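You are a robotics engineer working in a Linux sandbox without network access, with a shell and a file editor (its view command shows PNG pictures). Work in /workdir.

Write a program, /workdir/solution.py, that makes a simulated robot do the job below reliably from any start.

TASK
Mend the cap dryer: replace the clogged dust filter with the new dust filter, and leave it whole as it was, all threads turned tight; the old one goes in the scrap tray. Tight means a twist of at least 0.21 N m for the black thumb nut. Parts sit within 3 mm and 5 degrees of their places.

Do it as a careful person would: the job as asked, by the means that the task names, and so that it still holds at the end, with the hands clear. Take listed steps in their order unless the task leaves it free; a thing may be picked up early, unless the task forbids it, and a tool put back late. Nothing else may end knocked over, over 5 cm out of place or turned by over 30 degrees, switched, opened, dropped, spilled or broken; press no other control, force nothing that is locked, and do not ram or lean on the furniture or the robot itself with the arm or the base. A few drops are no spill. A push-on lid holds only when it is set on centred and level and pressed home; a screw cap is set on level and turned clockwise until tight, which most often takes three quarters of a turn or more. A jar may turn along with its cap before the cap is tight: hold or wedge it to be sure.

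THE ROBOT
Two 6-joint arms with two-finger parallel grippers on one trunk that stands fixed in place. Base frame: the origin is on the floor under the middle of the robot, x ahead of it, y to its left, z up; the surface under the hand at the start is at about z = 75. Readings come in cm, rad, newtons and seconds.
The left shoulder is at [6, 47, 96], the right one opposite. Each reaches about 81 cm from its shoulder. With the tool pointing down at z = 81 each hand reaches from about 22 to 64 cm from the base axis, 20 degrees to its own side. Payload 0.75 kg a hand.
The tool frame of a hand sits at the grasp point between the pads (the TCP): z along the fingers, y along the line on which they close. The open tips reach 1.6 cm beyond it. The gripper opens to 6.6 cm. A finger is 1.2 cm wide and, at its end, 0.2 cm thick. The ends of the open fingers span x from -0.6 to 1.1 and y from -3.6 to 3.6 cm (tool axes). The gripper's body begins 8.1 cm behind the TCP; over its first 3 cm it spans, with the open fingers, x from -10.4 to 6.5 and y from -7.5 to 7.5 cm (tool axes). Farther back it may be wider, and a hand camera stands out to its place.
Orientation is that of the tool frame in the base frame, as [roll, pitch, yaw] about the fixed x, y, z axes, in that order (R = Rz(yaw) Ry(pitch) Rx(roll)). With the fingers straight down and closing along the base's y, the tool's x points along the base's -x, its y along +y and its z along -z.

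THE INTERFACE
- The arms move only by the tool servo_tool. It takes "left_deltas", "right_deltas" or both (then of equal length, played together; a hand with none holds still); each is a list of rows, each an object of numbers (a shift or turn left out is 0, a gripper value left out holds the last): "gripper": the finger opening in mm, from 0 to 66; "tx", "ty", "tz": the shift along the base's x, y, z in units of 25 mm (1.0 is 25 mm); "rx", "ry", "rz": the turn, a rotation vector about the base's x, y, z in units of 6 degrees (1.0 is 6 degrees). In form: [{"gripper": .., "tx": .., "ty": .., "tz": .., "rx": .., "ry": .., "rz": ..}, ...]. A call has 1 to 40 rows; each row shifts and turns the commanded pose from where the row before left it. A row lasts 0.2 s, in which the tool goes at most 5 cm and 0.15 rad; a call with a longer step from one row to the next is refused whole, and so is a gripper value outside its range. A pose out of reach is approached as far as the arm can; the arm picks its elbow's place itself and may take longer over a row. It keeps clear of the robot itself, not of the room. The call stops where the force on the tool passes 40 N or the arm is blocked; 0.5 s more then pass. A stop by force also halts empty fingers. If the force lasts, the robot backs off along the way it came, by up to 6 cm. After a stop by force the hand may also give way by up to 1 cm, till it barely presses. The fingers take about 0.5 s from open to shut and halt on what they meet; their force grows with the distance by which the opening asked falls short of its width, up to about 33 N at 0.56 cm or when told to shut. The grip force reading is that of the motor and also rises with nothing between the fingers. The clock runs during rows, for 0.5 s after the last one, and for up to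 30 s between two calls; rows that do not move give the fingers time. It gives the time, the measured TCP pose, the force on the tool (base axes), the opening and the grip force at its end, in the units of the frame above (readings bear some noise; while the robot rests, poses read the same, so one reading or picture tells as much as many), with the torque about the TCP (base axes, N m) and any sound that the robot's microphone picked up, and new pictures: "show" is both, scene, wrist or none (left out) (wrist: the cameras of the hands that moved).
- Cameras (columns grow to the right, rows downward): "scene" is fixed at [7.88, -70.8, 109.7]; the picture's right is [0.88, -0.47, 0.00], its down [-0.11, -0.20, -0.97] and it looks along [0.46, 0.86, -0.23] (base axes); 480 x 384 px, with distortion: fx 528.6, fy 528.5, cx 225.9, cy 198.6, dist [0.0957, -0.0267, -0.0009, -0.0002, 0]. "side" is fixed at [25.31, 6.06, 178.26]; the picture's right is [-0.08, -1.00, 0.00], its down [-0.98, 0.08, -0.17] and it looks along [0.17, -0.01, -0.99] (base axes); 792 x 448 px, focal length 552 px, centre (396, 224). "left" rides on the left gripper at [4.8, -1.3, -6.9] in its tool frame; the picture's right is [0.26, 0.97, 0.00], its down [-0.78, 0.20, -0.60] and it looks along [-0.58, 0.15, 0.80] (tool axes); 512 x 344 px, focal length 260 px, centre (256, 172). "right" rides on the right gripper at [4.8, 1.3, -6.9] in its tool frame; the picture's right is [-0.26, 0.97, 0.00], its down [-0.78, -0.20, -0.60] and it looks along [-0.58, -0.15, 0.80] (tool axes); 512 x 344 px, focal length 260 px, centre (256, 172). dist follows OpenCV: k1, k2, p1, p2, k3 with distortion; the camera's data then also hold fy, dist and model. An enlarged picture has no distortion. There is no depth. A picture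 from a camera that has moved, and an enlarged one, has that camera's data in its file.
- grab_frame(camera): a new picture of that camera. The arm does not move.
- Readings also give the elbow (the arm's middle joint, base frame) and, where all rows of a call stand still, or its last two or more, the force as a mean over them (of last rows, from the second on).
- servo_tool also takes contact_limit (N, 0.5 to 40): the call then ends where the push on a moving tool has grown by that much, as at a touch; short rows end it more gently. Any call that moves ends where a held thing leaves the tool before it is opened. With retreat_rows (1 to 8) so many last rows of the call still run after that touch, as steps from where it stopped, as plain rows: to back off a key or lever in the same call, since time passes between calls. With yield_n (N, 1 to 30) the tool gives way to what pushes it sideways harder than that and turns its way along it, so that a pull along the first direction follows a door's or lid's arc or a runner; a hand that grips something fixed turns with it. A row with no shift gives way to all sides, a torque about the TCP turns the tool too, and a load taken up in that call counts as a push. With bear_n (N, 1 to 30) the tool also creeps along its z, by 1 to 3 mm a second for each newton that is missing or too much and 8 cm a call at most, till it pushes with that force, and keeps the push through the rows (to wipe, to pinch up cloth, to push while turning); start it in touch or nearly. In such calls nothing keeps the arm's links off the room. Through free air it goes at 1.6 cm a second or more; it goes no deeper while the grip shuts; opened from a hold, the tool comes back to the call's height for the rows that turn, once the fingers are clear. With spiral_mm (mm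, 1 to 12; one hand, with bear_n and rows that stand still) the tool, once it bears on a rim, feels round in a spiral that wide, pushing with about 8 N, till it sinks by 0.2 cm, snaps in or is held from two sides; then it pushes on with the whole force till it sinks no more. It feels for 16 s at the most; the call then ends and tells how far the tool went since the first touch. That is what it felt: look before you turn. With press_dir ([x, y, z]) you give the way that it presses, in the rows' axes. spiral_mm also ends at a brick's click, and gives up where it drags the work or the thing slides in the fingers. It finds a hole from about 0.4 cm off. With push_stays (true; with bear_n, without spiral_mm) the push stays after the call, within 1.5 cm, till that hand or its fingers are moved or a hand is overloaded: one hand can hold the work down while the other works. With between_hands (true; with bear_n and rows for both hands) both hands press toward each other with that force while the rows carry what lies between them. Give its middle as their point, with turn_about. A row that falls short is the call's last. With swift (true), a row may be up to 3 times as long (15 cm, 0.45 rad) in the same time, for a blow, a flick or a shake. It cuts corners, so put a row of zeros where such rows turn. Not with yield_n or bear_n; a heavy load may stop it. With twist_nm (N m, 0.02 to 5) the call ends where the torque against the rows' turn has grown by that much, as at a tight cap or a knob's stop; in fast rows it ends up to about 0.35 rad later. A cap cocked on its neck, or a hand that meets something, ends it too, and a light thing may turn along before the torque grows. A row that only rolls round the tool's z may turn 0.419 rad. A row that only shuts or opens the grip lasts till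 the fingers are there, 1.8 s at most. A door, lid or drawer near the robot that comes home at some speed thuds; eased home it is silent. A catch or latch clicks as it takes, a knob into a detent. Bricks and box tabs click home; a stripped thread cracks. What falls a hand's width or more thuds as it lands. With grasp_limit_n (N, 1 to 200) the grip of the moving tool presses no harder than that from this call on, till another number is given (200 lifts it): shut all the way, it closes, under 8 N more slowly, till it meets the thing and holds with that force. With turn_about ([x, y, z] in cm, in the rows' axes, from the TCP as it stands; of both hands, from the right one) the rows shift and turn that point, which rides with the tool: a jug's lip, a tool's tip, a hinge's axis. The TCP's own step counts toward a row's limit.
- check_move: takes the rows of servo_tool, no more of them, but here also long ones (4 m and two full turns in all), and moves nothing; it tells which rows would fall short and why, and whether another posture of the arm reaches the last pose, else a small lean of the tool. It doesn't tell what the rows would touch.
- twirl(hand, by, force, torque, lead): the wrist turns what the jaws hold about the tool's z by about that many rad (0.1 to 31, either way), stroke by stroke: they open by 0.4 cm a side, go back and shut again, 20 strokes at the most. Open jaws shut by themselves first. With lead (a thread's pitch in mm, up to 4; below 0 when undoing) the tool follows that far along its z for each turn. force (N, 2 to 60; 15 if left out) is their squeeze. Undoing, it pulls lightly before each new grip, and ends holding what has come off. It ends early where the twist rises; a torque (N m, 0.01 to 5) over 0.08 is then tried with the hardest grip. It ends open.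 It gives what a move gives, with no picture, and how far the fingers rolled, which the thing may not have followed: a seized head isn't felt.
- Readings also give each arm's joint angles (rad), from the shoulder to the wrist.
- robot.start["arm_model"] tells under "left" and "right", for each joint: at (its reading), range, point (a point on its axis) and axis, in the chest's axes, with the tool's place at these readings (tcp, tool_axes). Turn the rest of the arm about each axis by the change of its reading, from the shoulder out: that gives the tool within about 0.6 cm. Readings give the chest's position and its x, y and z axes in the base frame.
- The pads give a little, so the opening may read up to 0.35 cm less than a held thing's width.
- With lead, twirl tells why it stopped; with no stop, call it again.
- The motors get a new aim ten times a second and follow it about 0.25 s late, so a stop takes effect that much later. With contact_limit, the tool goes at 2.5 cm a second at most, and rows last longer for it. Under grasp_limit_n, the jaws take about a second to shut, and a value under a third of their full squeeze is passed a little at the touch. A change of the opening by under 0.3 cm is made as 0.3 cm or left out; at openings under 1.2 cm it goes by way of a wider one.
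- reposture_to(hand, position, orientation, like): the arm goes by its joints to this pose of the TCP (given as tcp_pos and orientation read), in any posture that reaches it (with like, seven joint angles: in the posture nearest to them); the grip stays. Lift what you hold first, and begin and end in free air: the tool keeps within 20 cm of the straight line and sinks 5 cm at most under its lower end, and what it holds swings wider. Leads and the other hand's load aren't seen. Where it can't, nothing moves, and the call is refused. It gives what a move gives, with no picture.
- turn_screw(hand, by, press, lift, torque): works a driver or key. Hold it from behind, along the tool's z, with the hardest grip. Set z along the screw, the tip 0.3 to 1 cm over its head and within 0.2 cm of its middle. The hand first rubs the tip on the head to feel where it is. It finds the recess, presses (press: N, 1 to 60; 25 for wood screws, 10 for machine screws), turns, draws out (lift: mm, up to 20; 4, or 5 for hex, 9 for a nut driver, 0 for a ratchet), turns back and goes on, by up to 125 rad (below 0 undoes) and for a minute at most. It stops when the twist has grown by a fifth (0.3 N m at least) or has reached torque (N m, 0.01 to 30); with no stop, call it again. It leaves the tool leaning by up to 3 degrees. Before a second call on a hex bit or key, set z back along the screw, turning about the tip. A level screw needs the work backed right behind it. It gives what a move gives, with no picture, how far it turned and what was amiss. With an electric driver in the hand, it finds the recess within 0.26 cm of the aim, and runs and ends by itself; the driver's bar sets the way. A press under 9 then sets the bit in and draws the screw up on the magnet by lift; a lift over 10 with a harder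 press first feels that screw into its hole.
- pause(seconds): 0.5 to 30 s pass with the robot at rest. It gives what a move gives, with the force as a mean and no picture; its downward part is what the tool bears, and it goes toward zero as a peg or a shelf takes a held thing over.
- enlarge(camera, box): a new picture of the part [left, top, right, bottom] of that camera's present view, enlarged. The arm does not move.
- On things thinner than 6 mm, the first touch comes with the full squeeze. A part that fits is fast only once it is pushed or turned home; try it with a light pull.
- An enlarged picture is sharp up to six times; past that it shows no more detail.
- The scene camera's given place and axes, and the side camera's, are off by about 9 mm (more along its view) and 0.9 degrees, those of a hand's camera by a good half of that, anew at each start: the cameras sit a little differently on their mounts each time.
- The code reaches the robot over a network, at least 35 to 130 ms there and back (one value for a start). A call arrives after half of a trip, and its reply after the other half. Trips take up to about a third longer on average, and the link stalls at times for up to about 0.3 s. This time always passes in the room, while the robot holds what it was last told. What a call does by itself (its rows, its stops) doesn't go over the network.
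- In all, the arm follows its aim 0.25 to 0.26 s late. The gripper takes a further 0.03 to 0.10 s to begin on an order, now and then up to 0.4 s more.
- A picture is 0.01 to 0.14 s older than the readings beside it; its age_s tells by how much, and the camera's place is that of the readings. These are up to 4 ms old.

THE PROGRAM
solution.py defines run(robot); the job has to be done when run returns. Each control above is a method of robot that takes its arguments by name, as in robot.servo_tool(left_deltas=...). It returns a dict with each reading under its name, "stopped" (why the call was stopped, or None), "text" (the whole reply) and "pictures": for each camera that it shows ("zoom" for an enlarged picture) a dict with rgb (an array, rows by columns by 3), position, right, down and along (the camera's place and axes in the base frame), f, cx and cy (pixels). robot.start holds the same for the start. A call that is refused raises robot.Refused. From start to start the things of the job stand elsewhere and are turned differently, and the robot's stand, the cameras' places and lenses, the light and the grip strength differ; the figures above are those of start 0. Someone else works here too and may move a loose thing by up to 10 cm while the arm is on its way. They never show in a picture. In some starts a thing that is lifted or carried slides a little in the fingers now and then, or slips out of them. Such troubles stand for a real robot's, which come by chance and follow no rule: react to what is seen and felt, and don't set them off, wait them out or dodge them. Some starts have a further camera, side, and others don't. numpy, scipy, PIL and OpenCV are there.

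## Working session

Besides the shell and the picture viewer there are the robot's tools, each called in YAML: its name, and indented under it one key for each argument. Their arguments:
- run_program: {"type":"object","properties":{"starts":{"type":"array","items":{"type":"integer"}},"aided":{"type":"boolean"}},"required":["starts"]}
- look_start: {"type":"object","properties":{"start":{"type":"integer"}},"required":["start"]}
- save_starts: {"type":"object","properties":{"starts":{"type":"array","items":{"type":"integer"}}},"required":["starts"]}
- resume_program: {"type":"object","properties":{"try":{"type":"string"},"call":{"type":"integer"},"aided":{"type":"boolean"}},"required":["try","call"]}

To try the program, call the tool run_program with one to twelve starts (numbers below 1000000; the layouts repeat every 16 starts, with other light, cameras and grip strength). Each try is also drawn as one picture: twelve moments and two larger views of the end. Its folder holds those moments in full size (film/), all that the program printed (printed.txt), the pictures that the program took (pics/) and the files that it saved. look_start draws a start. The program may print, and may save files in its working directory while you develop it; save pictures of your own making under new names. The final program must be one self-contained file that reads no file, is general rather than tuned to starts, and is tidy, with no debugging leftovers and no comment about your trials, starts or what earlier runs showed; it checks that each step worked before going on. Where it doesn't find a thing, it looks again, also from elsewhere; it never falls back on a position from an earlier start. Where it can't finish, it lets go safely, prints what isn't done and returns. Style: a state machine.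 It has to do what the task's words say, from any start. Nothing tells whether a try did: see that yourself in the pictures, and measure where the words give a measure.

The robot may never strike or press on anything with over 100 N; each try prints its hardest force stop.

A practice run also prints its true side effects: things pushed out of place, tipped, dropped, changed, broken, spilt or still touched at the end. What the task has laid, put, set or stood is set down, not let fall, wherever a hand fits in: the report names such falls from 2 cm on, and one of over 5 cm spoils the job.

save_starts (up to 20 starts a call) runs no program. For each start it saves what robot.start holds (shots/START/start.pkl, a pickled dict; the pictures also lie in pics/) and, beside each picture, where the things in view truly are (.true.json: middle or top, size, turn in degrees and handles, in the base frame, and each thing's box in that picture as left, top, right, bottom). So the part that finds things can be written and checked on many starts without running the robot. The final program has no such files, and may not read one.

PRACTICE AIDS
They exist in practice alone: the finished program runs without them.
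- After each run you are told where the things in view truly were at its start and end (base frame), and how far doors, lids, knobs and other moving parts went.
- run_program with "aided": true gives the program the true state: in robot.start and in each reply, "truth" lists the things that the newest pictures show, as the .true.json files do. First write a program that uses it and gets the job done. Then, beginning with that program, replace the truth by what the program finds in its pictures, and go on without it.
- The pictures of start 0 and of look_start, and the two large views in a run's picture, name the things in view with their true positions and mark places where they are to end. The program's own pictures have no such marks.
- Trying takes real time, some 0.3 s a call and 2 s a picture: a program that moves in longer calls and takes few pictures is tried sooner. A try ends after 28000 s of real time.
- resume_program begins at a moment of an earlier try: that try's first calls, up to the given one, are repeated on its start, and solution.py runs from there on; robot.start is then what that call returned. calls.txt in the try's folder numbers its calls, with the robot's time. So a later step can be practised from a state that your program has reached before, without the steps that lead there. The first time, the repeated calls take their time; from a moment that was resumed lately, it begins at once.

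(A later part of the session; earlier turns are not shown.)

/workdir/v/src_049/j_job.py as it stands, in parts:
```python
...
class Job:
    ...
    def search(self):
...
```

```bash
cd /workdir && for r in runs/050_*; do echo == $r; grep -n "keep_hold\|hangs\|DRAW_OFF\|CARRY.*nut" $r/log.txt | awk '/keep_hold/{print $0} /hangs/{print $0}' | cut -c1-175; done | head -190
```

```text
== runs/050_start197
58:    wind [-0.8  1. ] {'play': 0.3, 'keep_hold': True} out 5.81 rise 0.47 nut-axis [-0.25 -0.18  0.13] [-0.25 -0.18  0.13] droop 0.23 t 324 
59:    143 hangs True rise 0.78 ['0.68/52 d=0.59', '0.93/63 d=0.66', '0.93/63 d=0.67'] Fz -9.3
61:    wind [-0.8  1. ] {'play': 0.3, 'keep_hold': True} out 5.94 rise 0.47 nut-axis [-0.34  0.33  0.41] [-0.29 -0.02  0.29] droop 0.23 t 338 
62:    156 hangs True rise 0.85 ['0.93/66 d=0.66', '0.93/65 d=0.73', '0.91/64 d=0.75'] Fz -9.5
64:    wind [-0.8  1. ] {'play': 0.3, 'keep_hold': True} out 6.06 rise 0.48 nut-axis [-0.26  0.13  0.49] [-0.23 -0.09  0.09] droop 0.23 t 352 
65:    168 hangs False rise 1.12 ['0.91/77 d=-0.20', '0.92/78 d=-0.23', '0.77/65 d=0.07'] Fz -2.0
66:    171 hangs False rise 2.21 ['0.88/73 d=-0.25', '0.69/58 d=-0.03', '0.37/22 d=1.53'] Fz -5.9
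96:    wind [-0.8  1. ] {'play': 0.3, 'keep_hold': True} out 5.81 rise 0.43 nut-axis [-0.98  0.25 -0.06] [-0.05  0.04  0.18] droop 0.10 t 584 
97:    264 hangs True rise 0.33 ['0.71/49 d=0.50', '0.70/48 d=0.49', '0.70/48 d=0.49'] Fz -13.7
99:    wind [-0.8  1. ] {'play': 0.3, 'keep_hold': True} out 5.94 rise 0.42 nut-axis [-0.23 -0.18  0.  ] [-0.11  0.09  0.09] droop 0.10 t 598 
100:    277 hangs True rise 0.63 ['0.69/49 d=0.69', '0.79/56 d=0.49', '0.75/54 d=0.68'] Fz -14.8
102:    wind [-0.8  1. ] {'play': 0.3, 'keep_hold': True} out 6.06 rise 0.41 nut-axis [ 0.12 -0.24  0.8 ] [0.05 0.15 0.32] droop 0.10 t 613 
103:    290 hangs False rise 1.50 ['0.68/50 d=0.16', '0.64/48 d=0.08', '0.56/42 d=0.05'] Fz -2.9
104:    293 hangs False rise 2.16 ['0.69/59 d=-0.21', '0.41/37 d=0.50', '0.48/26 d=1.62'] Fz -4.8
415:    1010 hangs False rise 1.67 ['0.84/58 d=-0.03', '0.43/27 d=0.83', '0.64/30 d=1.40'] Fz -2.3
416:    1013 hangs False rise 2.93 ['0.80/55 d=-0.00', '0.48/24 d=1.42', '0.44/18 d=2.56'] Fz -5.2
== runs/050_start199
58:    wind [-0.8  1. ] {'play': 0.3, 'keep_hold': True} out 5.81 rise 0.49 nut-axis [-0.21 -0.26  0.35] [-0.13 -0.28  0.05] droop 0.37 t 311 
59:    144 hangs True rise 0.81 ['0.80/70 d=0.71', '0.79/69 d=0.71', '0.75/65 d=0.71'] Fz -9.5
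61:    wind [-0.8  1. ] {'play': 0.3, 'keep_hold': True} out 5.94 rise 0.50 nut-axis [-0.13 -0.06 -0.04] [-0.13 -0.06 -0.04] droop 0.37 t 322 
62:    154 hangs True rise 0.64 ['0.76/62 d=0.55', '0.71/59 d=0.54', '0.73/61 d=0.54'] Fz -7.7
64:    wind [-0.8  1. ] {'play': 0.3, 'keep_hold': True} out 6.06 rise 0.52 nut-axis [-0.23  0.23 -0.23] [-0.11 -0.2   0.28] droop 0.37 t 336 
65:    166 hangs False rise 1.03 ['0.79/71 d=-0.08', '0.73/67 d=0.19', '0.67/62 d=0.18'] Fz -3.4
66:    169 hangs False rise 1.93 ['0.69/70 d=-0.10', '0.72/70 d=0.08', '0.49/49 d=0.74'] Fz -5.5
95:    wind [-0.8  1. ] {'play': 0.3, 'keep_hold': True} out 5.81 rise 0.55 nut-axis [-0.14 -0.11  0.1 ] [-0.14 -0.11  0.1 ] droop -0.11 t 578 
96:    255 hangs True rise 1.14 ['0.64/51 d=0.80', '0.81/66 d=0.95', '0.81/66 d=0.94'] Fz -15.8
98:    wind [-0.8  1. ] {'play': 0.3, 'keep_hold': True} out 5.94 rise 0.54 nut-axis [ 0.18 -0.19  0.83] [-0.14 -0.14 -0.05] droop -0.11 t 595 
99:    268 hangs True rise 0.97 ['0.71/57 d=0.67', '0.83/68 d=0.82', '0.84/68 d=0.81'] Fz -13.2
101:    wind [-0.8  1. ] {'play': 0.3, 'keep_hold': True} out 6.06 rise 0.57 nut-axis [0.39 0.06 0.49] [-0.08 -0.27  0.06] droop -0.11 t 610 
102:    280 hangs False rise 1.02 ['0.90/73 d=-0.07', '0.84/68 d=-0.07', '0.45/38 d=0.20'] Fz -4.6
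103:    283 hangs False rise 2.20 ['0.78/69 d=-0.13', '0.61/55 d=-0.03', '0.40/23 d=2.05'] Fz -6.7
== runs/050_start205
55:    wind [-0.8  1. ] {'play': 0.3, 'keep_hold': True} out 5.81 rise 0.53 nut-axis [ 0.18 -0.18  0.01] [ 0.18 -0.18  0.01] droop 0.07 t 310 
56:    130 hangs True rise 0.58 ['0.76/67 d=0.35', '0.74/65 d=0.35', '0.74/63 d=0.45'] Fz -13.6
58:    wind [-0.8  1. ] {'play': 0.3, 'keep_hold': True} out 5.94 rise 0.53 nut-axis [-0.12 -0.06  0.48] [ 0.17 -0.1  -0.16] droop 0.07 t 326 
59:    143 hangs True rise 0.55 ['0.74/70 d=0.29', '0.71/67 d=0.30', '0.69/65 d=0.30'] Fz -12.5
61:    wind [-0.8  1. ] {'play': 0.3, 'keep_hold': True} out 6.06 rise 0.54 nut-axis [-0.09 -0.01  0.02] [-0.09 -0.01  0.02] droop 0.07 t 339 
62:    153 hangs True rise 0.66 ['0.63/51 d=0.42', '0.70/56 d=0.43', '0.70/57 d=0.63'] Fz -13.9
64:    wind [-0.8  1. ] {'play': 0.3, 'keep_hold': True} out 6.19 rise 0.56 nut-axis [-0.51 -0.12  0.94] [ 0.12 -0.12 -0.3 ] droop 0.07 t 355 
65:    166 hangs False rise 1.40 ['0.64/60 d=-0.17', '0.64/60 d=0.14', '0.53/49 d=0.35'] Fz -3.2
66:    169 hangs False rise 2.46 ['0.65/64 d=-0.17', '0.53/51 d=0.28', '0.38/29 d=1.63'] Fz -5.3
95:    wind [-0.8  1. ] {'play': 0.3, 'keep_hold': True} out 5.81 rise 0.52 nut-axis [-0.08 -0.01  0.23] [-0.08 -0.01  0.23] droop 0.02 t 592 
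96:    255 hangs True rise 1.20 ['0.52/38 d=0.91', '0.75/56 d=1.12', '0.76/58 d=1.18'] Fz -13.4
98:    wind [-0.8  1. ] {'play': 0.3, 'keep_hold': True} out 5.94 rise 0.57 nut-axis [-0.5  -0.19  0.66] [-0.2   0.09  0.06] droop 0.02 t 606 
99:    267 hangs True rise 1.25 ['0.32/24 d=0.14', '0.65/50 d=1.19', '0.77/57 d=1.27'] Fz -14.1
101:    wind [-0.8  1. ] {'play': 0.3, 'keep_hold': True} out 6.06 rise 0.67 nut-axis [-0.43 -0.19  0.6 ] [-0.16 -0.08  0.06] droop 0.02 t 621 
102:    278 hangs True rise 0.84 ['0.64/38 d=0.78', '0.69/53 d=0.93', '0.75/58 d=0.95'] Fz -16.3
104:    wind [-0.8  1. ] {'play': 0.3, 'keep_hold': True} out 6.19 rise 0.69 nut-axis [-0.35 -0.08  0.81] [-0.08 -0.04  0.16] droop 0.02 t 635 
105:    290 hangs False rise 1.41 ['0.76/66 d=0.11', '0.78/68 d=0.13', '0.48/41 d=0.40'] Fz -5.4
106:    293 hangs False rise 2.28 ['0.82/69 d=0.09', '0.62/53 d=0.29', '0.36/26 d=1.20'] Fz -6.8
== runs/050_start206
55:    wind [-0.8  1. ] {'play': 0.3, 'keep_hold': True} out 5.81 rise 0.57 nut-axis [-0.06 -0.    0.17] [-0.06 -0.    0.17] droop 0.08 t 320 
56:    128 hangs True rise 0.66 ['0.88/65 d=0.56', '0.92/68 d=0.57', '0.92/69 d=0.58'] Fz -15.4
58:    wind [-0.8  1. ] {'play': 0.3, 'keep_hold': True} out 5.94 rise 0.58 nut-axis [-0.49  0.16  0.65] [-0.15  0.09  0.15] droop 0.08 t 336 
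59:    141 hangs True rise 1.15 ['0.64/48 d=0.86', '0.78/61 d=1.01', '0.81/64 d=1.03'] Fz -12.0
61:    wind [-0.8  1. ] {'play': 0.3, 'keep_hold': True} out 6.06 rise 0.66 nut-axis [ 0.02 -0.01  0.39] [-0.16  0.06  0.03] droop 0.08 t 351 
62:    154 hangs True rise 0.62 ['0.88/66 d=0.65', '0.88/65 d=0.66', '0.86/64 d=0.66'] Fz -12.6
64:    wind [-0.8  1. ] {'play': 0.3, 'keep_hold': True} out 6.19 rise 0.58 nut-axis [-0.06 -0.07  0.09] [-0.06 -0.07  0.09] droop 0.08 t 364 
65:    163 hangs False rise 1.02 ['0.78/62 d=-0.05', '0.80/63 d=-0.03', '0.73/56 d=0.12'] Fz -6.4
66:    166 hangs False rise 2.50 ['0.83/70 d=-0.06', '0.48/34 d=1.12', '0.46/26 d=1.78'] Fz -3.3
95:    wind [-0.8  1. ] {'play': 0.3, 'keep_hold': True} out 5.81 rise 0.57 nut-axis [-0.28 -0.04  0.03] [-0.28 -0.04  0.03] droop -0.05 t 604 
96:    250 hangs True rise 1.22 ['0.49/42 d=0.97', '0.75/60 d=1.17', '0.84/67 d=1.21'] Fz -16.3
98:    wind [-0.8  1. ] {'play': 0.3, 'keep_hold': True} out 5.94 rise 0.58 nut-axis [-0.35 -0.08  0.92] [-0.09  0.07  0.05] droop -0.05 t 620 
99:    263 hangs True rise 1.20 ['0.56/34 d=0.99', '0.74/61 d=1.14', '0.84/70 d=1.19'] Fz -15.3
101:    wind [-0.8  1. ] {'play': 0.3, 'keep_hold': True} out 6.06 rise 0.66 nut-axis [-0.3  -0.07  0.88] [-0.09 -0.02 -0.  ] droop -0.05 t 635 
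102:    274 hangs False rise 1.28 ['0.89/79 d=0.03', '0.90/80 d=0.04', '0.58/52 d=0.24'] Fz -5.3
103:    277 hangs False rise 2.38 ['0.88/77 d=0.03', '0.60/55 d=0.26', '0.40/25 d=2.44'] Fz -6.0
== runs/050_start208
58:    wind [-0.8  1. ] {'play': 0.3, 'keep_hold': True} out 5.81 rise 0.58 nut-axis [-0.23 -0.42  0.06] [-0.15 -0.19  0.12] droop 0.29 t 330 
59:    145 hangs True rise 0.65 ['0.80/55 d=0.60', '0.82/56 d=0.62', '0.81/55 d=0.65'] Fz -8.6
61:    wind [-0.8  1. ] {'play': 0.3, 'keep_hold': True} out 5.94 rise 0.63 nut-axis [ 0.33 -0.33  0.78] [-0.17  0.    0.01] droop 0.29 t 344 
63:    wind [-0.8  1. ] {'play': 0.3, 'keep_hold': True} out 6.06 rise 0.70 nut-axis [-0.28 -0.26 -0.58] [ 0.1  -0.04  0.61] droop 0.29 t 353 
64:    165 hangs True rise 0.52 ['0.81/59 d=0.61', '0.83/62 d=0.63', '0.85/63 d=0.64'] Fz -7.8
66:    wind [-0.8  1. ] {'play': 0.3, 'keep_hold': True} out 6.19 rise 0.70 nut-axis [ 0.31 -0.46 -0.06] [-0.09  0.    0.08] droop 0.29 t 368 
67:    178 hangs False rise 1.24 ['0.83/67 d=0.10', '0.85/67 d=0.10', '0.66/52 d=0.15'] Fz -5.9
68:    181 hangs False rise 2.57 ['0.82/64 d=0.07', '0.66/53 d=0.14', '0.27/14 d=2.00'] Fz -5.7
97:    wind [-0.8  1. ] {'play': 0.3, 'keep_hold': True} out 5.81 rise 0.56 nut-axis [-0.36 -0.2   0.17] [-0.36 -0.2   0.17] droop -0.07 t 615 
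98:    272 hangs True rise 0.89 ['0.73/53 d=0.80', '1.00/66 d=0.90', '0.95/62 d=0.94'] Fz -14.2
100:    wind [-0.8  1. ] {'play': 0.3, 'keep_hold': True} out 5.94 rise 0.56 nut-axis [-0.24 -0.17  0.74] [-0.09 -0.09  0.1 ] droop -0.07 t 631 
101:    284 hangs True rise 0.60 ['0.85/56 d=0.56', '0.89/59 d=0.61', '0.88/57 d=0.63'] Fz -12.0
103:    wind [-0.8  1. ] {'play': 0.3, 'keep_hold': True} out 6.06 rise 0.58 nut-axis [-0.33 -0.32  0.67] [-0.11  0.09 -0.04] droop -0.07 t 648 
104:    297 hangs False rise 1.32 ['0.97/95 d=0.04', '0.97/94 d=0.04', '0.69/46 d=0.30'] Fz -4.7
105:    300 hangs False rise 2.35 ['0.94/91 d=0.03', '0.92/90 d=0.05', '0.48/29 d=1.68'] Fz -5.9
== runs/050_start209
58:    wind [-0.8  1. ] {'play': 0.3, 'keep_hold': True} out 5.81 rise 0.55 nut-axis [-0.21 -0.08  0.35] [ 0.04 -0.24  0.  ] droop 0.60 t 316 
59:    144 hangs True rise 0.90 ['0.80/55 d=0.95', '0.77/53 d=0.95', '0.74/51 d=0.94'] Fz -10.2
61:    wind [-0.8  1. ] {'play': 0.3, 'keep_hold': True} out 5.94 rise 0.57 nut-axis [-0.32  0.13 -0.38] [-0.22 -0.29  0.41] droop 0.60 t 330 
63:    wind [-0.8  1. ] {'play': 0.3, 'keep_hold': True} out 6.06 rise 0.58 nut-axis [ 0.15 -0.08 -0.56] [-0.18 -0.13  0.53] droop 0.60 t 338 
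64:    163 hangs False rise 1.42 ['0.69/66 d=0.03', '0.71/67 d=0.03', '0.68/65 d=0.28'] Fz -0.9
65:    167 hangs False rise 1.78 ['0.71/68 d=-0.07', '0.65/61 d=0.15', '0.36/36 d=0.73'] Fz -4.6
94:    wind [-0.8  1. ] {'play': 0.3, 'keep_hold': True} out 5.81 rise 0.54 nut-axis [-0.06 -0.06  0.09] [-0.06 -0.06  0.09] droop 0.01 t 570 
95:    249 hangs True rise 1.05 ['0.75/58 d=0.58', '0.88/69 d=0.88', '0.90/71 d=0.87'] Fz -13.0
97:    wind [-0.8  1. ] {'play': 0.3, 'keep_hold': True} out 5.94 rise 0.55 nut-axis [-0.24 -0.36  0.77] [-0.09 -0.22  0.08] droop 0.01 t 584 
98:    261 hangs True rise 0.88 ['0.76/60 d=0.56', '0.86/67 d=0.70', '0.86/67 d=0.70'] Fz -15.1
100:    wind [-0.8  1. ] {'play': 0.3, 'keep_hold': True} out 6.06 rise 0.56 nut-axis [ 0.3 -0.3  0.9] [-0.09 -0.16  0.1 ] droop 0.01 t 598 
101:    272 hangs False rise 0.80 ['0.84/66 d=-0.12', '0.84/66 d=-0.12', '0.86/68 d=-0.12'] Fz -5.6
102:    275 hangs False rise 2.61 ['0.74/63 d=-0.10', '0.35/30 d=0.92', '0.38/21 d=2.20'] Fz -5.7
== runs/050_start210
58:    wind [-0.8  1. ] {'play': 0.3, 'keep_hold': True} out 5.81 rise 0.48 nut-axis [-0.33 -0.48  0.04] [-0.03 -0.21  0.15] droop 0.35 t 312 
59:    143 hangs True rise 1.04 ['0.54/48 d=0.89', '0.82/67 d=1.01', '0.84/68 d=1.04'] Fz -9.7
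61:    wind [-0.8  1. ] {'play': 0.3, 'keep_hold': True} out 5.94 rise 0.51 nut-axis [ 0.33 -0.29  0.56] [-0.05 -0.28 -0.05] droop 0.35 t 325 
62:    156 hangs True rise 0.54 ['0.80/72 d=0.52', '0.81/73 d=0.53', '0.78/70 d=0.54'] Fz -9.5
64:    wind [-0.8  1. ] {'play': 0.3, 'keep_hold': True} out 6.06 rise 0.52 nut-axis [ 0.24 -0.43  0.32] [-0.01 -0.24 -0.08] droop 0.35 t 338 
65:    168 hangs True rise 0.44 ['0.75/66 d=0.43', '0.76/68 d=0.44', '0.76/67 d=0.45'] Fz -9.5
67:    wind [-0.8  1. ] {'play': 0.3, 'keep_hold': True} out 6.19 rise 0.54 nut-axis [ 0.24 -0.41  0.32] [-0.01 -0.24  0.04] droop 0.35 t 350 
68:    179 hangs True rise 0.63 ['0.87/72 d=0.63', '0.87/72 d=0.64', '0.82/66 d=0.65'] Fz -9.8
70:    wind [-0.8  1. ] {'play': 0.3, 'keep_hold': True} out 6.31 rise 0.55 nut-axis [ 0.41 -0.34  0.97] [-0.06 -0.26  0.13] droop 0.35 t 364 
71:    190 hangs True rise 0.93 ['0.83/72 d=0.92', '0.84/72 d=0.93', '0.84/71 d=0.94'] Fz -6.5
73:    wind [-0.8  1. ] {'play': 0.3, 'keep_hold': True} out 6.44 rise 0.55 nut-axis [ 0.28 -0.43  0.46] [-0.09 -0.1  -0.01] droop 0.35 t 378 
74:    203 hangs True rise 0.71 ['0.80/65 d=0.68', '0.84/66 d=0.70', '0.82/65 d=0.72'] Fz -9.5
76:    wind [-0.8  1. ] {'play': 0.3, 'keep_hold': True} out 6.56 rise 0.59 nut-axis [ 0.5  -0.42  0.52] [-0.05 -0.31 -0.09] droop 0.35 t 393 
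77:    216 hangs True rise 0.87 ['0.78/62 d=0.80', '0.90/70 d=0.84', '0.88/68 d=0.85'] Fz -10.1
79:    wind [-0.8  1. ] {'play': 0.3, 'keep_hold': True} out 6.69 rise 0.59 nut-axis [ 0.5  -0.45  0.43] [-0.09 -0.28  0.09] droop 0.35 t 406 
80:    227 hangs False rise 1.54 ['0.85/78 d=0.05', '0.77/70 d=0.10', '0.54/51 d=0.31'] Fz -3.2
81:    230 hangs False rise 2.28 ['0.89/79 d=0.05', '0.55/49 d=0.27', '0.47/30 d=0.71'] Fz -5.8
116:    wind [-0.8  1. ] {'play': 0.3, 'keep_hold': True} out 5.50 rise 0.46 nut-axis [-0.2  -0.09 -0.01] [-0.2  -0.09 -0.01] droop 0.06 t 682 
117:    357 hangs True rise 0.55 ['0.77/70 d=0.46', '0.78/72 d=0.45', '0.77/71 d=0.42'] Fz -14.4
119:    wind [-0.8  1. ] {'play': 0.3, 'keep_hold': True} out 5.62 rise 0.48 nut-axis [ 0.21 -0.1   0.46] [-0.02 -0.16  0.1 ] droop 0.06 t 697 
120:    370 hangs True rise 0.57 ['0.71/67 d=0.50', '0.71/67 d=0.50', '0.71/66 d=0.45'] Fz -12.9
122:    wind [-0.8  1. ] {'play': 0.3, 'keep_hold': True} out 5.75 rise 0.47 nut-axis [ 0.08 -0.05  0.44] [-0.03 -0.02  0.16] droop 0.06 t 711 
123:    383 hangs True rise 0.58 ['0.78/71 d=0.47', '0.75/68 d=0.48', '0.75/68 d=0.48'] Fz -11.5
125:    wind [-0.8  1. ] {'play': 0.3, 'keep_hold': True} out 5.88 rise 0.47 nut-axis [-0.18 -0.18  0.2 ] [-0.18 -0.18  0.2 ] droop 0.06 t 723 
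126:    393 hangs True rise 0.50 ['0.74/70 d=0.39', '0.73/69 d=0.39', '0.77/72 d=0.38'] Fz -13.5
128:    wind [-0.8  1. ] {'play': 0.3, 'keep_hold': True} out 6.00 rise 0.50 nut-axis [ 0.01 -0.3   0.3 ] [-0.09 -0.07  0.19] droop 0.06 t 737 
129:    406 hangs True rise 0.66 ['0.72/68 d=0.60', '0.74/70 d=0.59', '0.74/70 d=0.56'] Fz -15.3
131:    wind [-0.8  1. ] {'play': 0.3, 'keep_hold': True} out 6.12 rise 0.52 nut-axis [ 0.11 -0.3   1.19] [-0.13  0.01  0.01] droop 0.06 t 752 
132:    418 hangs False rise 1.57 ['0.72/74 d=-0.08', '0.66/69 d=-0.09', '0.41/32 d=1.21'] Fz -3.6
133:    421 hangs False rise 2.18 ['0.73/75 d=-0.08', '0.57/60 d=-0.13', '0.36/30 d=1.26'] Fz -6.2
== runs/050_start211
70:    wind [-0.8  1. ] {'play': 0.3, 'keep_hold': True} out 5.81 rise 0.54 nut-axis [ 0.08 -0.15  0.18] [ 0.08 -0.15  0.18] droop 0.11 t 347 
71:    134 hangs True rise 1.23 ['0.78/70 d=1.04', '0.84/76 d=1.04', '0.81/72 d=1.07'] Fz -14.8
73:    wind [-0.8  1. ] {'play': 0.3, 'keep_hold': True} out 5.94 rise 0.56 nut-axis [-0.46  0.15  0.52] [-0.11 -0.1  -0.03] droop 0.11 t 362 
74:    147 hangs True rise 0.91 ['0.71/64 d=0.79', '0.71/64 d=0.79', '0.76/68 d=0.81'] Fz -15.9
76:    wind [-0.8  1. ] {'play': 0.3, 'keep_hold': True} out 6.06 rise 0.58 nut-axis [-0.15  0.05  0.67] [-0.22 -0.06  0.06] droop 0.11 t 375 
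77:    159 hangs True rise 1.09 ['0.81/74 d=0.93', '0.74/67 d=0.95', '0.80/71 d=0.97'] Fz -17.0
79:    wind [-0.8  1. ] {'play': 0.3, 'keep_hold': True} out 6.19 rise 0.58 nut-axis [-0.53  0.31  0.67] [-0.12  0.01 -0.02] droop 0.11 t 390 
80:    171 hangs False rise 1.06 ['0.75/69 d=-0.05', '0.76/70 d=-0.03', '0.73/66 d=-0.01'] Fz -7.2
81:    174 hangs False rise 2.46 ['0.75/70 d=0.01', '0.42/38 d=0.31', '0.40/25 d=2.18'] Fz -5.9
111:    wind [-0.8  1. ] {'play': 0.3, 'keep_hold': True} out 5.81 rise 0.42 nut-axis [ 0.38  0.31 -0.23] [ 0.38  0.31 -0.23] droop 0.22 t 616 
112:    265 hangs True rise 0.79 ['0.85/70 d=0.78', '0.90/75 d=0.79', '0.89/73 d=0.73'] Fz -13.6
114:    wind [-0.8  1. ] {'play': 0.3, 'keep_hold': True} out 5.94 rise 0.39 nut-axis [0.08 0.12 0.89] [0.18 0.35 0.27] droop 0.22 t 631 
115:    278 hangs True rise 0.80 ['0.89/74 d=0.77', '0.89/74 d=0.78', '0.90/75 d=0.79'] Fz -10.9
117:    wind [-0.8  1. ] {'play': 0.3, 'keep_hold': True} out 6.06 rise 0.54 nut-axis [-0.3  -0.16  0.85] [ 0.6   0.23 -0.28] droop 0.22 t 645 
118:    290 hangs False rise 1.58 ['0.80/70 d=0.08', '0.69/59 d=0.10', '0.61/43 d=0.23'] Fz -0.3
119:    293 hangs False rise 1.82 ['0.67/56 d=0.10', '0.66/54 d=0.24', '0.56/48 d=0.41'] Fz -2.6
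== runs/050_start214
61:    wind [-0.8  1. ] {'play': 0.3, 'keep_hold': True} out 5.81 rise 0.47 nut-axis [-0.01 -0.53  0.25] [ 0.25 -0.27  0.11] droop 0.60 t 365 
62:    188 hangs True rise 0.88 ['0.86/82 d=0.65', '0.88/84 d=0.66', '0.87/83 d=0.66'] Fz -9.4
64:    wind [-0.8  1. ] {'play': 0.3, 'keep_hold': True} out 5.94 rise 0.49 nut-axis [ 0.48 -0.44  0.12] [ 0.08 -0.19  0.56] droop 0.60 t 380 
65:    200 hangs True rise 1.02 ['0.59/55 d=0.80', '0.89/83 d=0.96', '0.91/85 d=0.97'] Fz -6.2
67:    wind [-0.8  1. ] {'play': 0.3, 'keep_hold': True} out 6.06 rise 0.52 nut-axis [ 0.22 -0.46 -0.79] [ 0.04 -0.17  0.23] droop 0.60 t 395 
68:    213 hangs True rise 0.74 ['0.90/83 d=0.58', '0.90/83 d=0.59', '0.90/83 d=0.59'] Fz -8.8
70:    wind [-0.8  1. ] {'play': 0.3, 'keep_hold': True} out 6.19 rise 0.53 nut-axis [ 0.44 -0.5   0.43] [-0.19 -0.07 -0.04] droop 0.60 t 410 
71:    225 hangs True rise 0.81 ['0.88/81 d=0.63', '0.87/81 d=0.64', '0.87/81 d=0.64'] Fz -9.6
73:    wind [-0.8  1. ] {'play': 0.3, 'keep_hold': True} out 6.31 rise 0.54 nut-axis [ 0.38 -0.3   0.79] [ 0.03 -0.14  0.2 ] droop 0.60 t 424 
74:    238 hangs True rise 1.05 ['0.60/56 d=0.94', '0.87/81 d=1.04', '0.88/82 d=1.05'] Fz -9.6
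76:    wind [-0.8  1. ] {'play': 0.3, 'keep_hold': True} out 6.44 rise 0.56 nut-axis [ 0.64 -0.33  0.59] [-0.19 -0.14 -0.23] droop 0.60 t 441 
77:    251 hangs False rise 0.37 ['0.90/85 d=0.15', '0.89/84 d=0.15', '0.89/84 d=0.15'] Fz -9.3
78:    255 hangs True rise 1.66 ['0.48/45 d=1.13', '0.90/81 d=1.35', '0.89/78 d=1.36'] Fz -12.8
80:    wind [-0.8  1. ] {'play': 0.3, 'keep_hold': True} out 6.56 rise 0.53 nut-axis [ 0.55 -0.36  0.52] [-0.08 -0.19  0.28] droop 0.60 t 460 
81:    268 hangs True rise 0.57 ['0.82/75 d=0.49', '0.89/84 d=0.41', '0.89/83 d=0.41'] Fz -11.8
83:    wind [-0.8  1. ] {'play': 0.3, 'keep_hold': True} out 6.69 rise 0.58 nut-axis [ 0.47 -0.48  1.09] [-0.07 -0.12  0.23] droop 0.60 t 477 
84:    280 hangs True rise 0.95 ['0.87/80 d=0.87', '0.81/75 d=0.88', '0.88/83 d=0.79'] Fz -8.3
86:    wind [-0.8  1. ] {'play': 0.3, 'keep_hold': True} out 6.81 rise 0.59 nut-axis [ 0.39 -0.44 -0.2 ] [ 0.03 -0.07  0.24] droop 0.60 t 490 
87:    293 hangs True rise 0.75 ['0.89/81 d=0.57', '0.83/76 d=0.66', '0.89/81 d=0.58'] Fz -13.2
89:    wind [-0.8  1. ] {'play': 0.3, 'keep_hold': True} out 6.94 rise 0.63 nut-axis [ 0.5  -0.43  0.76] [-0.16 -0.2  -0.05] droop 0.60 t 507 
90:    306 hangs True rise 0.86 ['0.88/84 d=0.68', '0.91/86 d=0.68', '0.88/84 d=0.69'] Fz -8.2
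92:    wind [-0.8  1. ] {'play': 0.3, 'keep_hold': True} out 7.06 rise 0.70 nut-axis [ 0.38 -0.55 -0.19] [-0.1  -0.29  0.14] droop 0.60 t 521 
93:    318 hangs True rise 0.83 ['0.85/77 d=0.85', '0.87/80 d=0.87', '0.81/74 d=0.96'] Fz -12.2
95:    wind [-0.8  1. ] {'play': 0.3, 'keep_hold': True} out 7.19 rise 0.70 nut-axis [ 0.2  -0.26  0.94] [-0.12 -0.19  0.1 ] droop 0.60 t 536 
96:    330 hangs True rise 0.67 ['0.94/87 d=0.60', '0.92/86 d=0.60', '0.92/86 d=0.60'] Fz -9.4
98:    wind [-0.8  1. ] {'play': 0.3, 'keep_hold': True} out 7.31 rise 0.66 nut-axis [ 0.49 -0.43  0.39] [-0.02 -0.15  0.23] droop 0.60 t 551 
99:    343 hangs True rise 0.64 ['0.88/80 d=0.46', '0.86/78 d=0.47', '0.78/73 d=0.56'] Fz -12.2
101:    wind [-0.8  1. ] {'play': 0.3, 'keep_hold': True} out 7.44 rise 0.70 nut-axis [ 0.33 -0.39  0.5 ] [-0.17 -0.2   0.11] droop 0.60 t 566 
102:    355 hangs True rise 0.50 ['0.93/84 d=0.49', '0.93/84 d=0.50', '0.93/84 d=0.50'] Fz -13.8
104:    wind [-0.8  1. ] {'play': 0.3, 'keep_hold': True} out 7.56 rise 0.68 nut-axis [ 0.68 -0.42  1.18] [ 0.03 -0.25  0.14] droop 0.60 t 582 
105:    368 hangs False rise 1.33 ['0.88/84 d=-0.10', '0.88/84 d=-0.10', '0.43/38 d=0.19'] Fz -2.4
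106:    371 hangs False rise 2.20 ['0.87/79 d=-0.08', '0.47/40 d=0.20', '0.37/35 d=0.71'] Fz -6.0
143:    wind [-0.8  1. ] {'play': 0.3, 'keep_hold': True} out 5.50 rise 0.53 nut-axis [-0.66 -0.04 -0.23] [-0.03 -0.13  0.34] droop -0.03 t 883 
144:    517 hangs True rise 0.58 ['0.68/60 d=0.48', '0.77/69 d=0.28', '0.69/61 d=0.47'] Fz -13.1
146:    wind [-0.8  1. ] {'play': 0.3, 'keep_hold': True} out 5.62 rise 0.55 nut-axis [ 0.05 -0.1   0.44] [-0.07  0.08  0.2 ] droop -0.03 t 898 
147:    530 hangs True rise 0.58 ['0.66/58 d=0.28', '0.67/59 d=0.27', '0.59/52 d=0.45'] Fz -12.1
149:    wind [-0.8  1. ] {'play': 0.3, 'keep_hold': True} out 5.75 rise 0.56 nut-axis [-0.01 -0.13  0.81] [-0.22  0.28 -0.31] droop -0.03 t 913 
150:    543 hangs True rise 0.70 ['0.59/52 d=0.57', '0.60/53 d=0.57', '0.60/53 d=0.56'] Fz -12.5
152:    wind [-0.8  1. ] {'play': 0.3, 'keep_hold': True} out 5.88 rise 0.57 nut-axis [ 0.28 -0.14  1.14] [-0.25  0.11 -0.04] droop -0.03 t 929 
153:    556 hangs True rise 0.61 ['0.59/51 d=0.51', '0.62/56 d=0.50', '0.63/56 d=0.49'] Fz -14.4
155:    wind [-0.8  1. ] {'play': 0.3, 'keep_hold': True} out 6.00 rise 0.60 nut-axis [ 0.39 -0.07  0.7 ] [-0.15  0.09 -0.22] droop -0.03 t 945 
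156:    569 hangs True rise 0.64 ['0.69/62 d=0.30', '0.61/56 d=0.47', '0.63/57 d=0.47'] Fz -10.3
158:    wind [-0.8  1. ] {'play': 0.3, 'keep_hold': True} out 6.12 rise 0.58 nut-axis [-0.19 -0.03 -0.11] [-0.19 -0.03 -0.11] droop -0.03 t 957 
```

```bash
cd /workdir && mkdir -p /tmp/w && cat > /tmp/w/kh.py <<'EOF'
import re,glob,sys
import numpy as np
rows=[]
for run in sorted(glob.glob('/workdir/runs/%s_*'%sys.argv[1])):
    R=[l for l in open(run+'/rows.txt')]
    kh=[i for i,l in enumerate(R) if re.match(r'\d+ \S+ [lr] [67] .* 0.0 \{\'grasp_limit_n\': 8.0\}',l)]
    W=[l for l in open(run+'/log.txt') if 'keep_hold' in l]
    if len(kh)!=len(W): print(run,len(kh),len(W)); continue
    for i,w in zip(kh,W):
        z=lambda l: eval(re.search(r'\| (\[.*?\])',l).group(1))[2]
        op=float(re.search(r' w ([\d.]+)',R[i]).group(1))
        m=re.search(r'out ([\d.]+) rise ([\d.]+) nut-axis \[(.*?)\] \[(.*?)\] droop (\S+)',w)
        setz=float(m.group(4).split()[2]); dz=z(R[i])-z(R[i-1])
        rows.append((run[-8:],R[i].split()[0],R[i].split()[2],float(m.group(1)),float(m.group(2)),float(m.group(5)),setz,round(dz,2),round(setz-dz,2),op))
for r in sorted(rows,key=lambda r:r[5]): print(*r)
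EOF
python3 /tmp/w/kh.py 050; grep -n "PADS =" src/*.py; sed -n 1,76p src/d_hand.py
```

```text
start217 125 r 5.81 0.56 -0.12 0.07 -0.2 0.27 2.56
start217 137 r 5.94 0.6 -0.12 0.06 -0.18 0.24 2.55
start217 147 r 6.06 0.51 -0.12 0.04 0.03 0.01 2.56
start199 250 l 5.81 0.55 -0.11 0.1 -0.11 0.21 2.59
start199 263 l 5.94 0.54 -0.11 -0.05 -0.16 0.11 2.57
start199 276 l 6.06 0.57 -0.11 0.06 -0.06 0.12 2.57
start208 267 l 5.81 0.56 -0.07 0.17 -0.04 0.21 2.59
start208 279 l 5.94 0.56 -0.07 0.1 -0.23 0.33 2.55
start208 292 l 6.06 0.58 -0.07 -0.04 -0.14 0.1 2.59
start206 245 l 5.81 0.57 -0.05 0.03 -0.16 0.19 2.6
start206 258 l 5.94 0.58 -0.05 0.05 -0.05 0.1 2.6
start206 270 l 6.06 0.66 -0.05 -0.0 -0.13 0.13 2.58
start218 406 l 5.81 0.52 -0.05 -0.0 0.0 -0.0 2.65
start218 419 l 5.94 0.56 -0.05 0.02 -0.09 0.11 2.62
start218 432 l 6.06 0.53 -0.05 -0.22 -0.09 -0.13 2.58
start218 445 l 6.19 0.54 -0.05 -0.02 0.06 -0.08 2.65
start218 456 l 6.31 0.44 -0.05 0.11 -0.13 0.24 2.65
start214 512 l 5.5 0.53 -0.03 0.34 0.16 0.18 2.6
start214 525 l 5.62 0.55 -0.03 0.2 -0.12 0.32 2.6
start214 538 l 5.75 0.56 -0.03 -0.31 -0.63 0.32 2.6
start214 551 l 5.88 0.57 -0.03 -0.04 -0.39 0.35 2.6
start214 564 l 6.0 0.6 -0.03 -0.22 -0.22 -0.0 2.58
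start214 574 l 6.12 0.58 -0.03 -0.11 -0.17 0.06 2.58
start217 235 l 5.81 0.52 -0.02 0.07 -0.18 0.25 2.59
start217 248 l 5.94 0.49 -0.02 0.08 0.06 0.02 2.59
start217 260 l 6.06 0.5 -0.02 -0.1 -0.02 -0.08 2.55
start209 244 l 5.81 0.54 0.01 0.09 -0.03 0.12 2.59
start209 256 l 5.94 0.55 0.01 0.08 0.06 0.02 2.58
start209 268 l 6.06 0.56 0.01 0.1 0.04 0.06 2.58
start205 250 l 5.81 0.52 0.02 0.23 -0.03 0.26 2.61
start205 262 l 5.94 0.57 0.02 0.06 -0.16 0.22 2.61
start205 274 l 6.06 0.67 0.02 0.06 -0.16 0.22 2.61
start205 286 l 6.19 0.69 0.02 0.16 0.06 0.1 2.55
start219 263 l 5.81 0.54 0.05 0.17 -0.28 0.45 2.58
start219 276 l 5.94 0.57 0.05 0.05 -0.04 0.09 2.6
start219 289 l 6.06 0.58 0.05 0.05 -0.29 0.34 2.57
start219 301 l 6.19 0.6 0.05 0.14 -0.03 0.17 2.56
start210 352 l 5.5 0.46 0.06 -0.01 0.01 -0.02 2.61
start210 365 l 5.62 0.48 0.06 0.1 0.0 0.1 2.6
start210 378 l 5.75 0.47 0.06 0.16 0.08 0.08 2.59
start210 388 l 5.88 0.47 0.06 0.2 0.02 0.18 2.6
start210 401 l 6.0 0.5 0.06 0.19 -0.12 0.31 2.59
start210 413 l 6.12 0.52 0.06 0.01 -0.02 0.03 2.59
start205 125 l 5.81 0.53 0.07 0.01 -0.06 0.07 2.61
start205 138 l 5.94 0.53 0.07 -0.16 0.12 -0.28 2.58
start205 148 l 6.06 0.54 0.07 0.02 -0.13 0.15 2.58
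start205 161 l 6.19 0.56 0.07 -0.3 -0.09 -0.21 2.55
start206 123 r 5.81 0.57 0.08 0.17 0.01 0.16 2.6
start206 136 r 5.94 0.58 0.08 0.15 0.15 0.0 2.6
start206 149 r 6.06 0.66 0.08 0.03 0.19 -0.16 2.59
start206 159 r 6.19 0.58 0.08 0.09 -0.02 0.11 2.58
start197 259 l 5.81 0.43 0.1 0.18 0.04 0.14 2.6
start197 272 l 5.94 0.42 0.1 0.09 0.04 0.05 2.57
start197 285 l 6.06 0.41 0.1 0.32 0.27 0.05 2.54
start211 129 r 5.81 0.54 0.11 0.18 0.1 0.08 2.61
start211 142 r 5.94 0.56 0.11 -0.03 -0.06 0.03 2.61
start211 154 r 6.06 0.58 0.11 0.06 -0.02 0.08 2.61
start211 167 r 6.19 0.58 0.11 -0.02 0.07 -0.09 2.57
start218 1268 r 5.51 0.7 0.2 0.25 0.5 -0.25 1.52
start219 179 l 6.06 0.54 0.2 0.07 -0.12 0.19 2.83
start211 260 r 5.81 0.42 0.22 -0.23 -0.65 0.42 2.57
start211 273 r 5.94 0.39 0.22 0.27 -0.17 0.44 2.57
start211 286 r 6.06 0.54 0.22 -0.28 -0.44 0.16 2.61
start197 139 l 5.81 0.47 0.23 0.13 0.24 -0.11 2.64
start197 151 l 5.94 0.47 0.23 0.29 0.17 0.12 2.64
start197 163 l 6.06 0.48 0.23 0.09 0.08 0.01 2.57
start208 140 r 5.81 0.58 0.29 0.12 -0.26 0.38 2.66
start208 153 r 5.94 0.63 0.29 0.01 0.6 -0.59 2.59
start208 160 r 6.06 0.7 0.29 0.61 0.53 0.08 2.66
start208 173 r 6.19 0.7 0.29 0.08 0.09 -0.01 2.59
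start210 139 r 5.81 0.48 0.35 0.15 0.19 -0.04 2.83
start210 151 r 5.94 0.51 0.35 -0.05 0.05 -0.1 2.77
start210 163 r 6.06 0.52 0.35 -0.08 -0.13 0.05 2.82
start210 174 r 6.19 0.54 0.35 0.04 -0.21 0.25 2.81
start210 186 r 6.31 0.55 0.35 0.13 0.14 -0.01 2.83
start210 198 r 6.44 0.55 0.35 -0.01 -0.04 0.03 2.66
start210 211 r 6.56 0.59 0.35 -0.09 -0.3 0.21 2.66
start210 222 r 6.69 0.59 0.35 0.09 -0.16 0.25 2.65
start199 140 l 5.81 0.49 0.37 0.05 0.1 -0.05 2.65
start199 149 l 5.94 0.5 0.37 -0.04 -0.06 0.02 2.63
start199 162 l 6.06 0.52 0.37 0.28 0.63 -0.35 2.61
start218 140 r 5.81 0.6 0.48 0.06 -0.05 0.11 2.6
start218 152 r 5.94 0.7 0.48 0.36 0.69 -0.33 2.55
start218 165 r 6.06 0.7 0.48 0.37 0.13 0.24 2.58
start218 177 r 6.19 0.7 0.48 0.08 0.22 -0.14 2.58
start218 190 r 6.31 0.7 0.48 -0.13 -0.07 -0.06 2.58
start218 203 r 6.44 0.7 0.48 -0.18 0.26 -0.44 2.76
start218 210 r 6.56 0.7 0.48 0.28 0.77 -0.49 2.76
start219 139 l 5.81 0.56 0.59 0.16 -0.02 0.18 2.81
start219 152 l 5.94 0.54 0.59 -0.07 0.03 -0.1 2.74
start209 139 l 5.81 0.55 0.6 0.0 -0.08 0.08 2.66
start209 152 l 5.94 0.57 0.6 0.41 0.96 -0.55 2.6
start209 159 l 6.06 0.58 0.6 0.53 0.77 -0.24 2.66
start214 183 r 5.81 0.47 0.6 0.11 0.34 -0.23 2.6
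start214 196 r 5.94 0.49 0.6 0.56 0.74 -0.18 2.63
start214 208 r 6.06 0.52 0.6 0.23 0.12 0.11 2.66
start214 221 r 6.19 0.53 0.6 -0.04 -0.09 0.05 2.66
start214 233 r 6.31 0.54 0.6 0.2 0.29 -0.09 2.66
start214 246 r 6.44 0.56 0.6 -0.23 -0.11 -0.12 2.63
start214 263 r 6.56 0.53 0.6 0.28 -0.01 0.29 2.66
start214 276 r 6.69 0.58 0.6 0.23 0.28 -0.05 2.66
start214 288 r 6.81 0.59 0.6 0.24 0.15 0.09 2.74
start214 301 r 6.94 0.63 0.6 -0.05 0.15 -0.2 2.63
start214 313 r 7.06 0.7 0.6 0.14 0.07 0.07 2.63
start214 325 r 7.19 0.7 0.6 0.1 -0.02 0.12 2.66
start214 338 r 7.31 0.66 0.6 0.23 0.45 -0.22 2.63
start214 350 r 7.44 0.7 0.6 0.11 -0.4 0.51 2.66
start214 363 r 7.56 0.68 0.6 0.14 0.06 0.08 2.66
src/d_hand.py:4:PADS = apply(TIP_FRAME, (0.0, 0.0, -0.4))              # where the pads bear
# ---------------------------------------------------------------- the gripper

TIP_FRAME = shift(0.27, 0.0, 1.5) @ spin("y", 0.062)   # between the finger tips, in the tool frame
PADS = apply(TIP_FRAME, (0.0, 0.0, -0.4))              # where the pads bear


def pointing_down(heading, lean):
    """The tool with its camera towards heading, leaning that way."""
    return spin("z", heading) @ spin("x", math.pi) @ spin("y", -np.asarray(lean))


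def finger_edges(opening):
    """Samples of the three straight edges of each finger that stand against the background."""
    rows, y = [], opening / 2
    for s in (-1, 1):
        inner, outer = np.array([-0.273, s * 0.089, -1]), np.array([0.273, s * 0.423, -1])
        near, far = np.array([0.497, s * (y + 0.222), 0]), np.array([-0.497, s * y, 0])
        rows += [line_samples((-0.42, s * y, 0), (0.42, s * y, 0), (0, -0.3 * s, 1), 0.1),
                 line_samples(far + 0.15 * inner, far + 3.3 * inner, (-1, -0.3 * s, 0), 0.15),
                 line_samples(near + 0.15 * outer, near + 3.3 * outer, (1, 0.5 * s, 0), 0.15)]
    return carried(TIP_FRAME, stack(rows))


def finger_screen(T, opening):
    """What the fingers hide from their camera."""
    solids, y = [], opening / 2
    for s in (-1, 1):
        solids.append(Convex([(0, 0, 1, 0), (0, 0, -1, 5.2), (1, 0, 0.273, 0.5), (-1, 0, 0.273, 0.5),
                              (0, -s, -0.089, -y), (0, s, 0.423, y + 0.23)]))
        solids.append(Convex([(0, 0, 1, -4.9), (0, 0, -1, 9), (1, 0, 0, 2.6), (-1, 0, 0, 2.4),
                              (1, 0, 1, -3.1), (0, -s, 0, -y - 0.4), (0, s, 0, y + 2.4)]))
    return Placed(solids, T @ TIP_FRAME)


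def finger_points(opening):
    """Points along the fingers' corners, in the tool frame."""
    h, sx, sy, outer = grid((0, 0.7, 1.5, 2.5, 4, 5.5, 7.5), (-1, 1), (-1, 1), (0, 1)).T
    y = opening / 2 + np.where(outer, np.minimum(0.23 + 0.423 * h, 2.4), 0.089 * h)
    return apply(TIP_FRAME, np.c_[sx * (0.5 + 0.273 * h), sy * y, -h])


def body_points(side):
    """Points on the gripper's rail, motor and camera, in the tool frame."""
    boxes = [Box(2.5, 7.5, -11.5, -8.1), Box(3.95, 2.4, -14.0, -8.3, x=-6.45),
             Box(2.1, 1.25, -10.0, -6.3, x=4.6, y=-1.45 * side)]
    return np.vstack([box.skin() for box in boxes])


def nominal_mount(side):
    along = unit(np.array([-0.577, side * 0.153, 0.802]))
    right = unit(np.cross(along, UP))
    return pose((4.77, -side * 1.26, -7.0), np.c_[right, np.cross(along, right), along])


def fit_mount(shots, nominal):
    """The camera's pose in the tool frame, fitted to the fingers in (picture, opening) pairs."""
    views = [(View(picture, nominal), finger_edges(opening)) for picture, opening in shots]
    moves = grid(*[span(-1.44, 1.44, 0.12)] * 3)
    score = -0.02 * (moves ** 2).sum(axis=1)
    for view, rows in views:
        rows, light = rows[::2], np.log(view.tones[..., 0])
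        normals = view.normals(rows)[1]
        pixels = view.project(rows[None, :, :3] - moves[:, None])[0]
        contrast = view.sample(pixels + 3 * normals, light) - view.sample(pixels - 3 * normals, light)
        score += np.clip(contrast, -0.3, 0.3).mean(axis=1)
    fit, weight = Fit(shift(*moves[score.argmax()]) @ nominal), inv(spread_of(0.5, 0.5, 0.5, 0.006, 0.006, 0.006))
    for reach in (8, 5, 3, 2, 2):
        measures = []
        for view, rows in views:
            view.T = fit.T
            rows = rows[view.shows(rows[:, :3])]
            pixels, normals = view.normals(rows)
            measures.append((-view.slopes(rows[:, :3], normals, view.eye),
                             *view.nearest_edges(pixels, normals, reach, brighter_outside=True)))
        fit = fit_step(measures, reach, twist_between(fit.T, nominal), weight, fit.T)
    return fit
```

```bash
cd /workdir && grep -H "!!!\|    ! call" runs/050_*/log.txt | grep -v start218 | cut -c1-230; ls runs/050_start209 | grep -v "^[ovs][0-9]"; tail -5 runs/050_start209/calls.txt; cat tools/sub.py tools/build.py
```

```text
runs/050_start197/log.txt:1006 t=1643 real=1534 RECOVER first thumb nut !!!!!! the first thumb nut doesn't find its seat
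runs/050_start197/log.txt:    ! call 1183 stopped in row 8 (left hand): it sank and bears again, or is held from two sides; the commanded pose is now the measured one []
runs/050_start199/log.txt:837 t=1483 real=1325 RECOVER first thumb nut !!!!!! the first thumb nut isn't where it was
runs/050_start206/log.txt:    ! call 679 stopped in row 8 (left hand): it sank and bears again, or is held from two sides; the commanded pose is now the measured one []
runs/050_start206/log.txt:    ! call 836 stopped in row 8 (right hand): it sank and bears again, or is held from two sides; the commanded pose is now the measured one []
runs/050_start208/log.txt:493 t=939 real=879 RECOVER new dust filter !!!!!! the new dust filter isn't where it was
runs/050_start208/log.txt:681 t=1196 real=1078 RECOVER air hood !!!!!! the air hood has slid off its seat
runs/050_start208/log.txt:    ! call 959 stopped in row 8 (right hand): it sank and bears again, or is held from two sides; the commanded pose is now the measured one []
runs/050_start209/log.txt:    ! call 526 stopped in row 1 (left hand): the held thing left the tool; the commanded pose is now the measured one []
runs/050_start209/log.txt:527 t=955 real=909 RECOVER new dust filter !!!!!! the new dust filter isn't in the fingers
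runs/050_start209/log.txt:572 t=1056 real=1022 GIVE_UP new dust filter !!!!!! the new dust filter can't be found
runs/050_start210/log.txt:611 t=1035 real=1029 RECOVER new dust filter !!!!!! the new dust filter isn't where it was
runs/050_start211/log.txt:530 t=1040 real=966 RECOVER charcoal filter !!!!!! the charcoal filter isn't where it was
runs/050_start211/log.txt:    ! call 673 stopped in row 8 (right hand): it sank and bears again, or is held from two sides; the commanded pose is now the measured one []
runs/050_start211/log.txt:    ! call 838 stopped in row 1 (right hand): the held thing left the tool; the commanded pose is now the measured one []
runs/050_start214/log.txt:    ! call 978 stopped in row 6 (left hand): the held thing left the tool; the commanded pose is now the measured one []
runs/050_start214/log.txt:978 t=1506 real=1456 RECOVER air hood !!!!!! stopped in row 6 (left hand): the held thing left the tool; the commanded pose is now the measured one
runs/050_start214/log.txt:    ! call 1073 stopped in row 8 (left hand): it sank and bears again, or is held from two sides; the commanded pose is now the measured one []
runs/050_start217/log.txt:    ! call 833 stopped in row 8 (right hand): it sank and bears again, or is held from two sides; the commanded pose is now the measured one []
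runs/050_start217/log.txt:    ! call 1090 stopped in row 8 (left hand): it sank and bears again, or is held from two sides; the commanded pose is now the measured one []
runs/050_start219/log.txt:    ! call 154 stopped in row 3 (left hand): the held thing left the tool; the commanded pose is now the measured one []
runs/050_start219/log.txt:154 t=324 real=377 RECOVER first thumb nut !!!!!! stopped in row 3 (left hand): the held thing left the tool; the commanded pose is now the measured one
calls.txt
film
film.png
log.txt
pics
printed.txt
rows.txt
solution.py
571 1055.7 s servo_tool
572 1055.7 s grab_frame
573 1060.0 s servo_tool
574 1061.2 s servo_tool
575 1066.3 s servo_tool
def sub(p,*pairs):
    p='/workdir/'+p; s=open(p).read()
    for a,b in pairs:
        if isinstance(a,tuple):
            i=s.index(a[0]); j=s.index(a[1],i); s=s[:i]+b+s[j:]
        else:
            assert s.count(a)==1,(p,a,s.count(a)); s=s.replace(a,b)
    open(p,'w').write(s)
import glob,sys
def source(): return '\n\n'.join(open(f).read() for f in sorted(glob.glob('/workdir/src/*.py')))
if __name__=='__main__':
    s=source()
    for extra in sys.argv[1:]:
        s+='\n\n'+(open(extra).read() if extra.endswith('.py') else extra+'\n')
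    open('/workdir/solution.py','w').write(s); compile(s,'solution.py','exec'); print(len(s.split('\n')),'lines')
```

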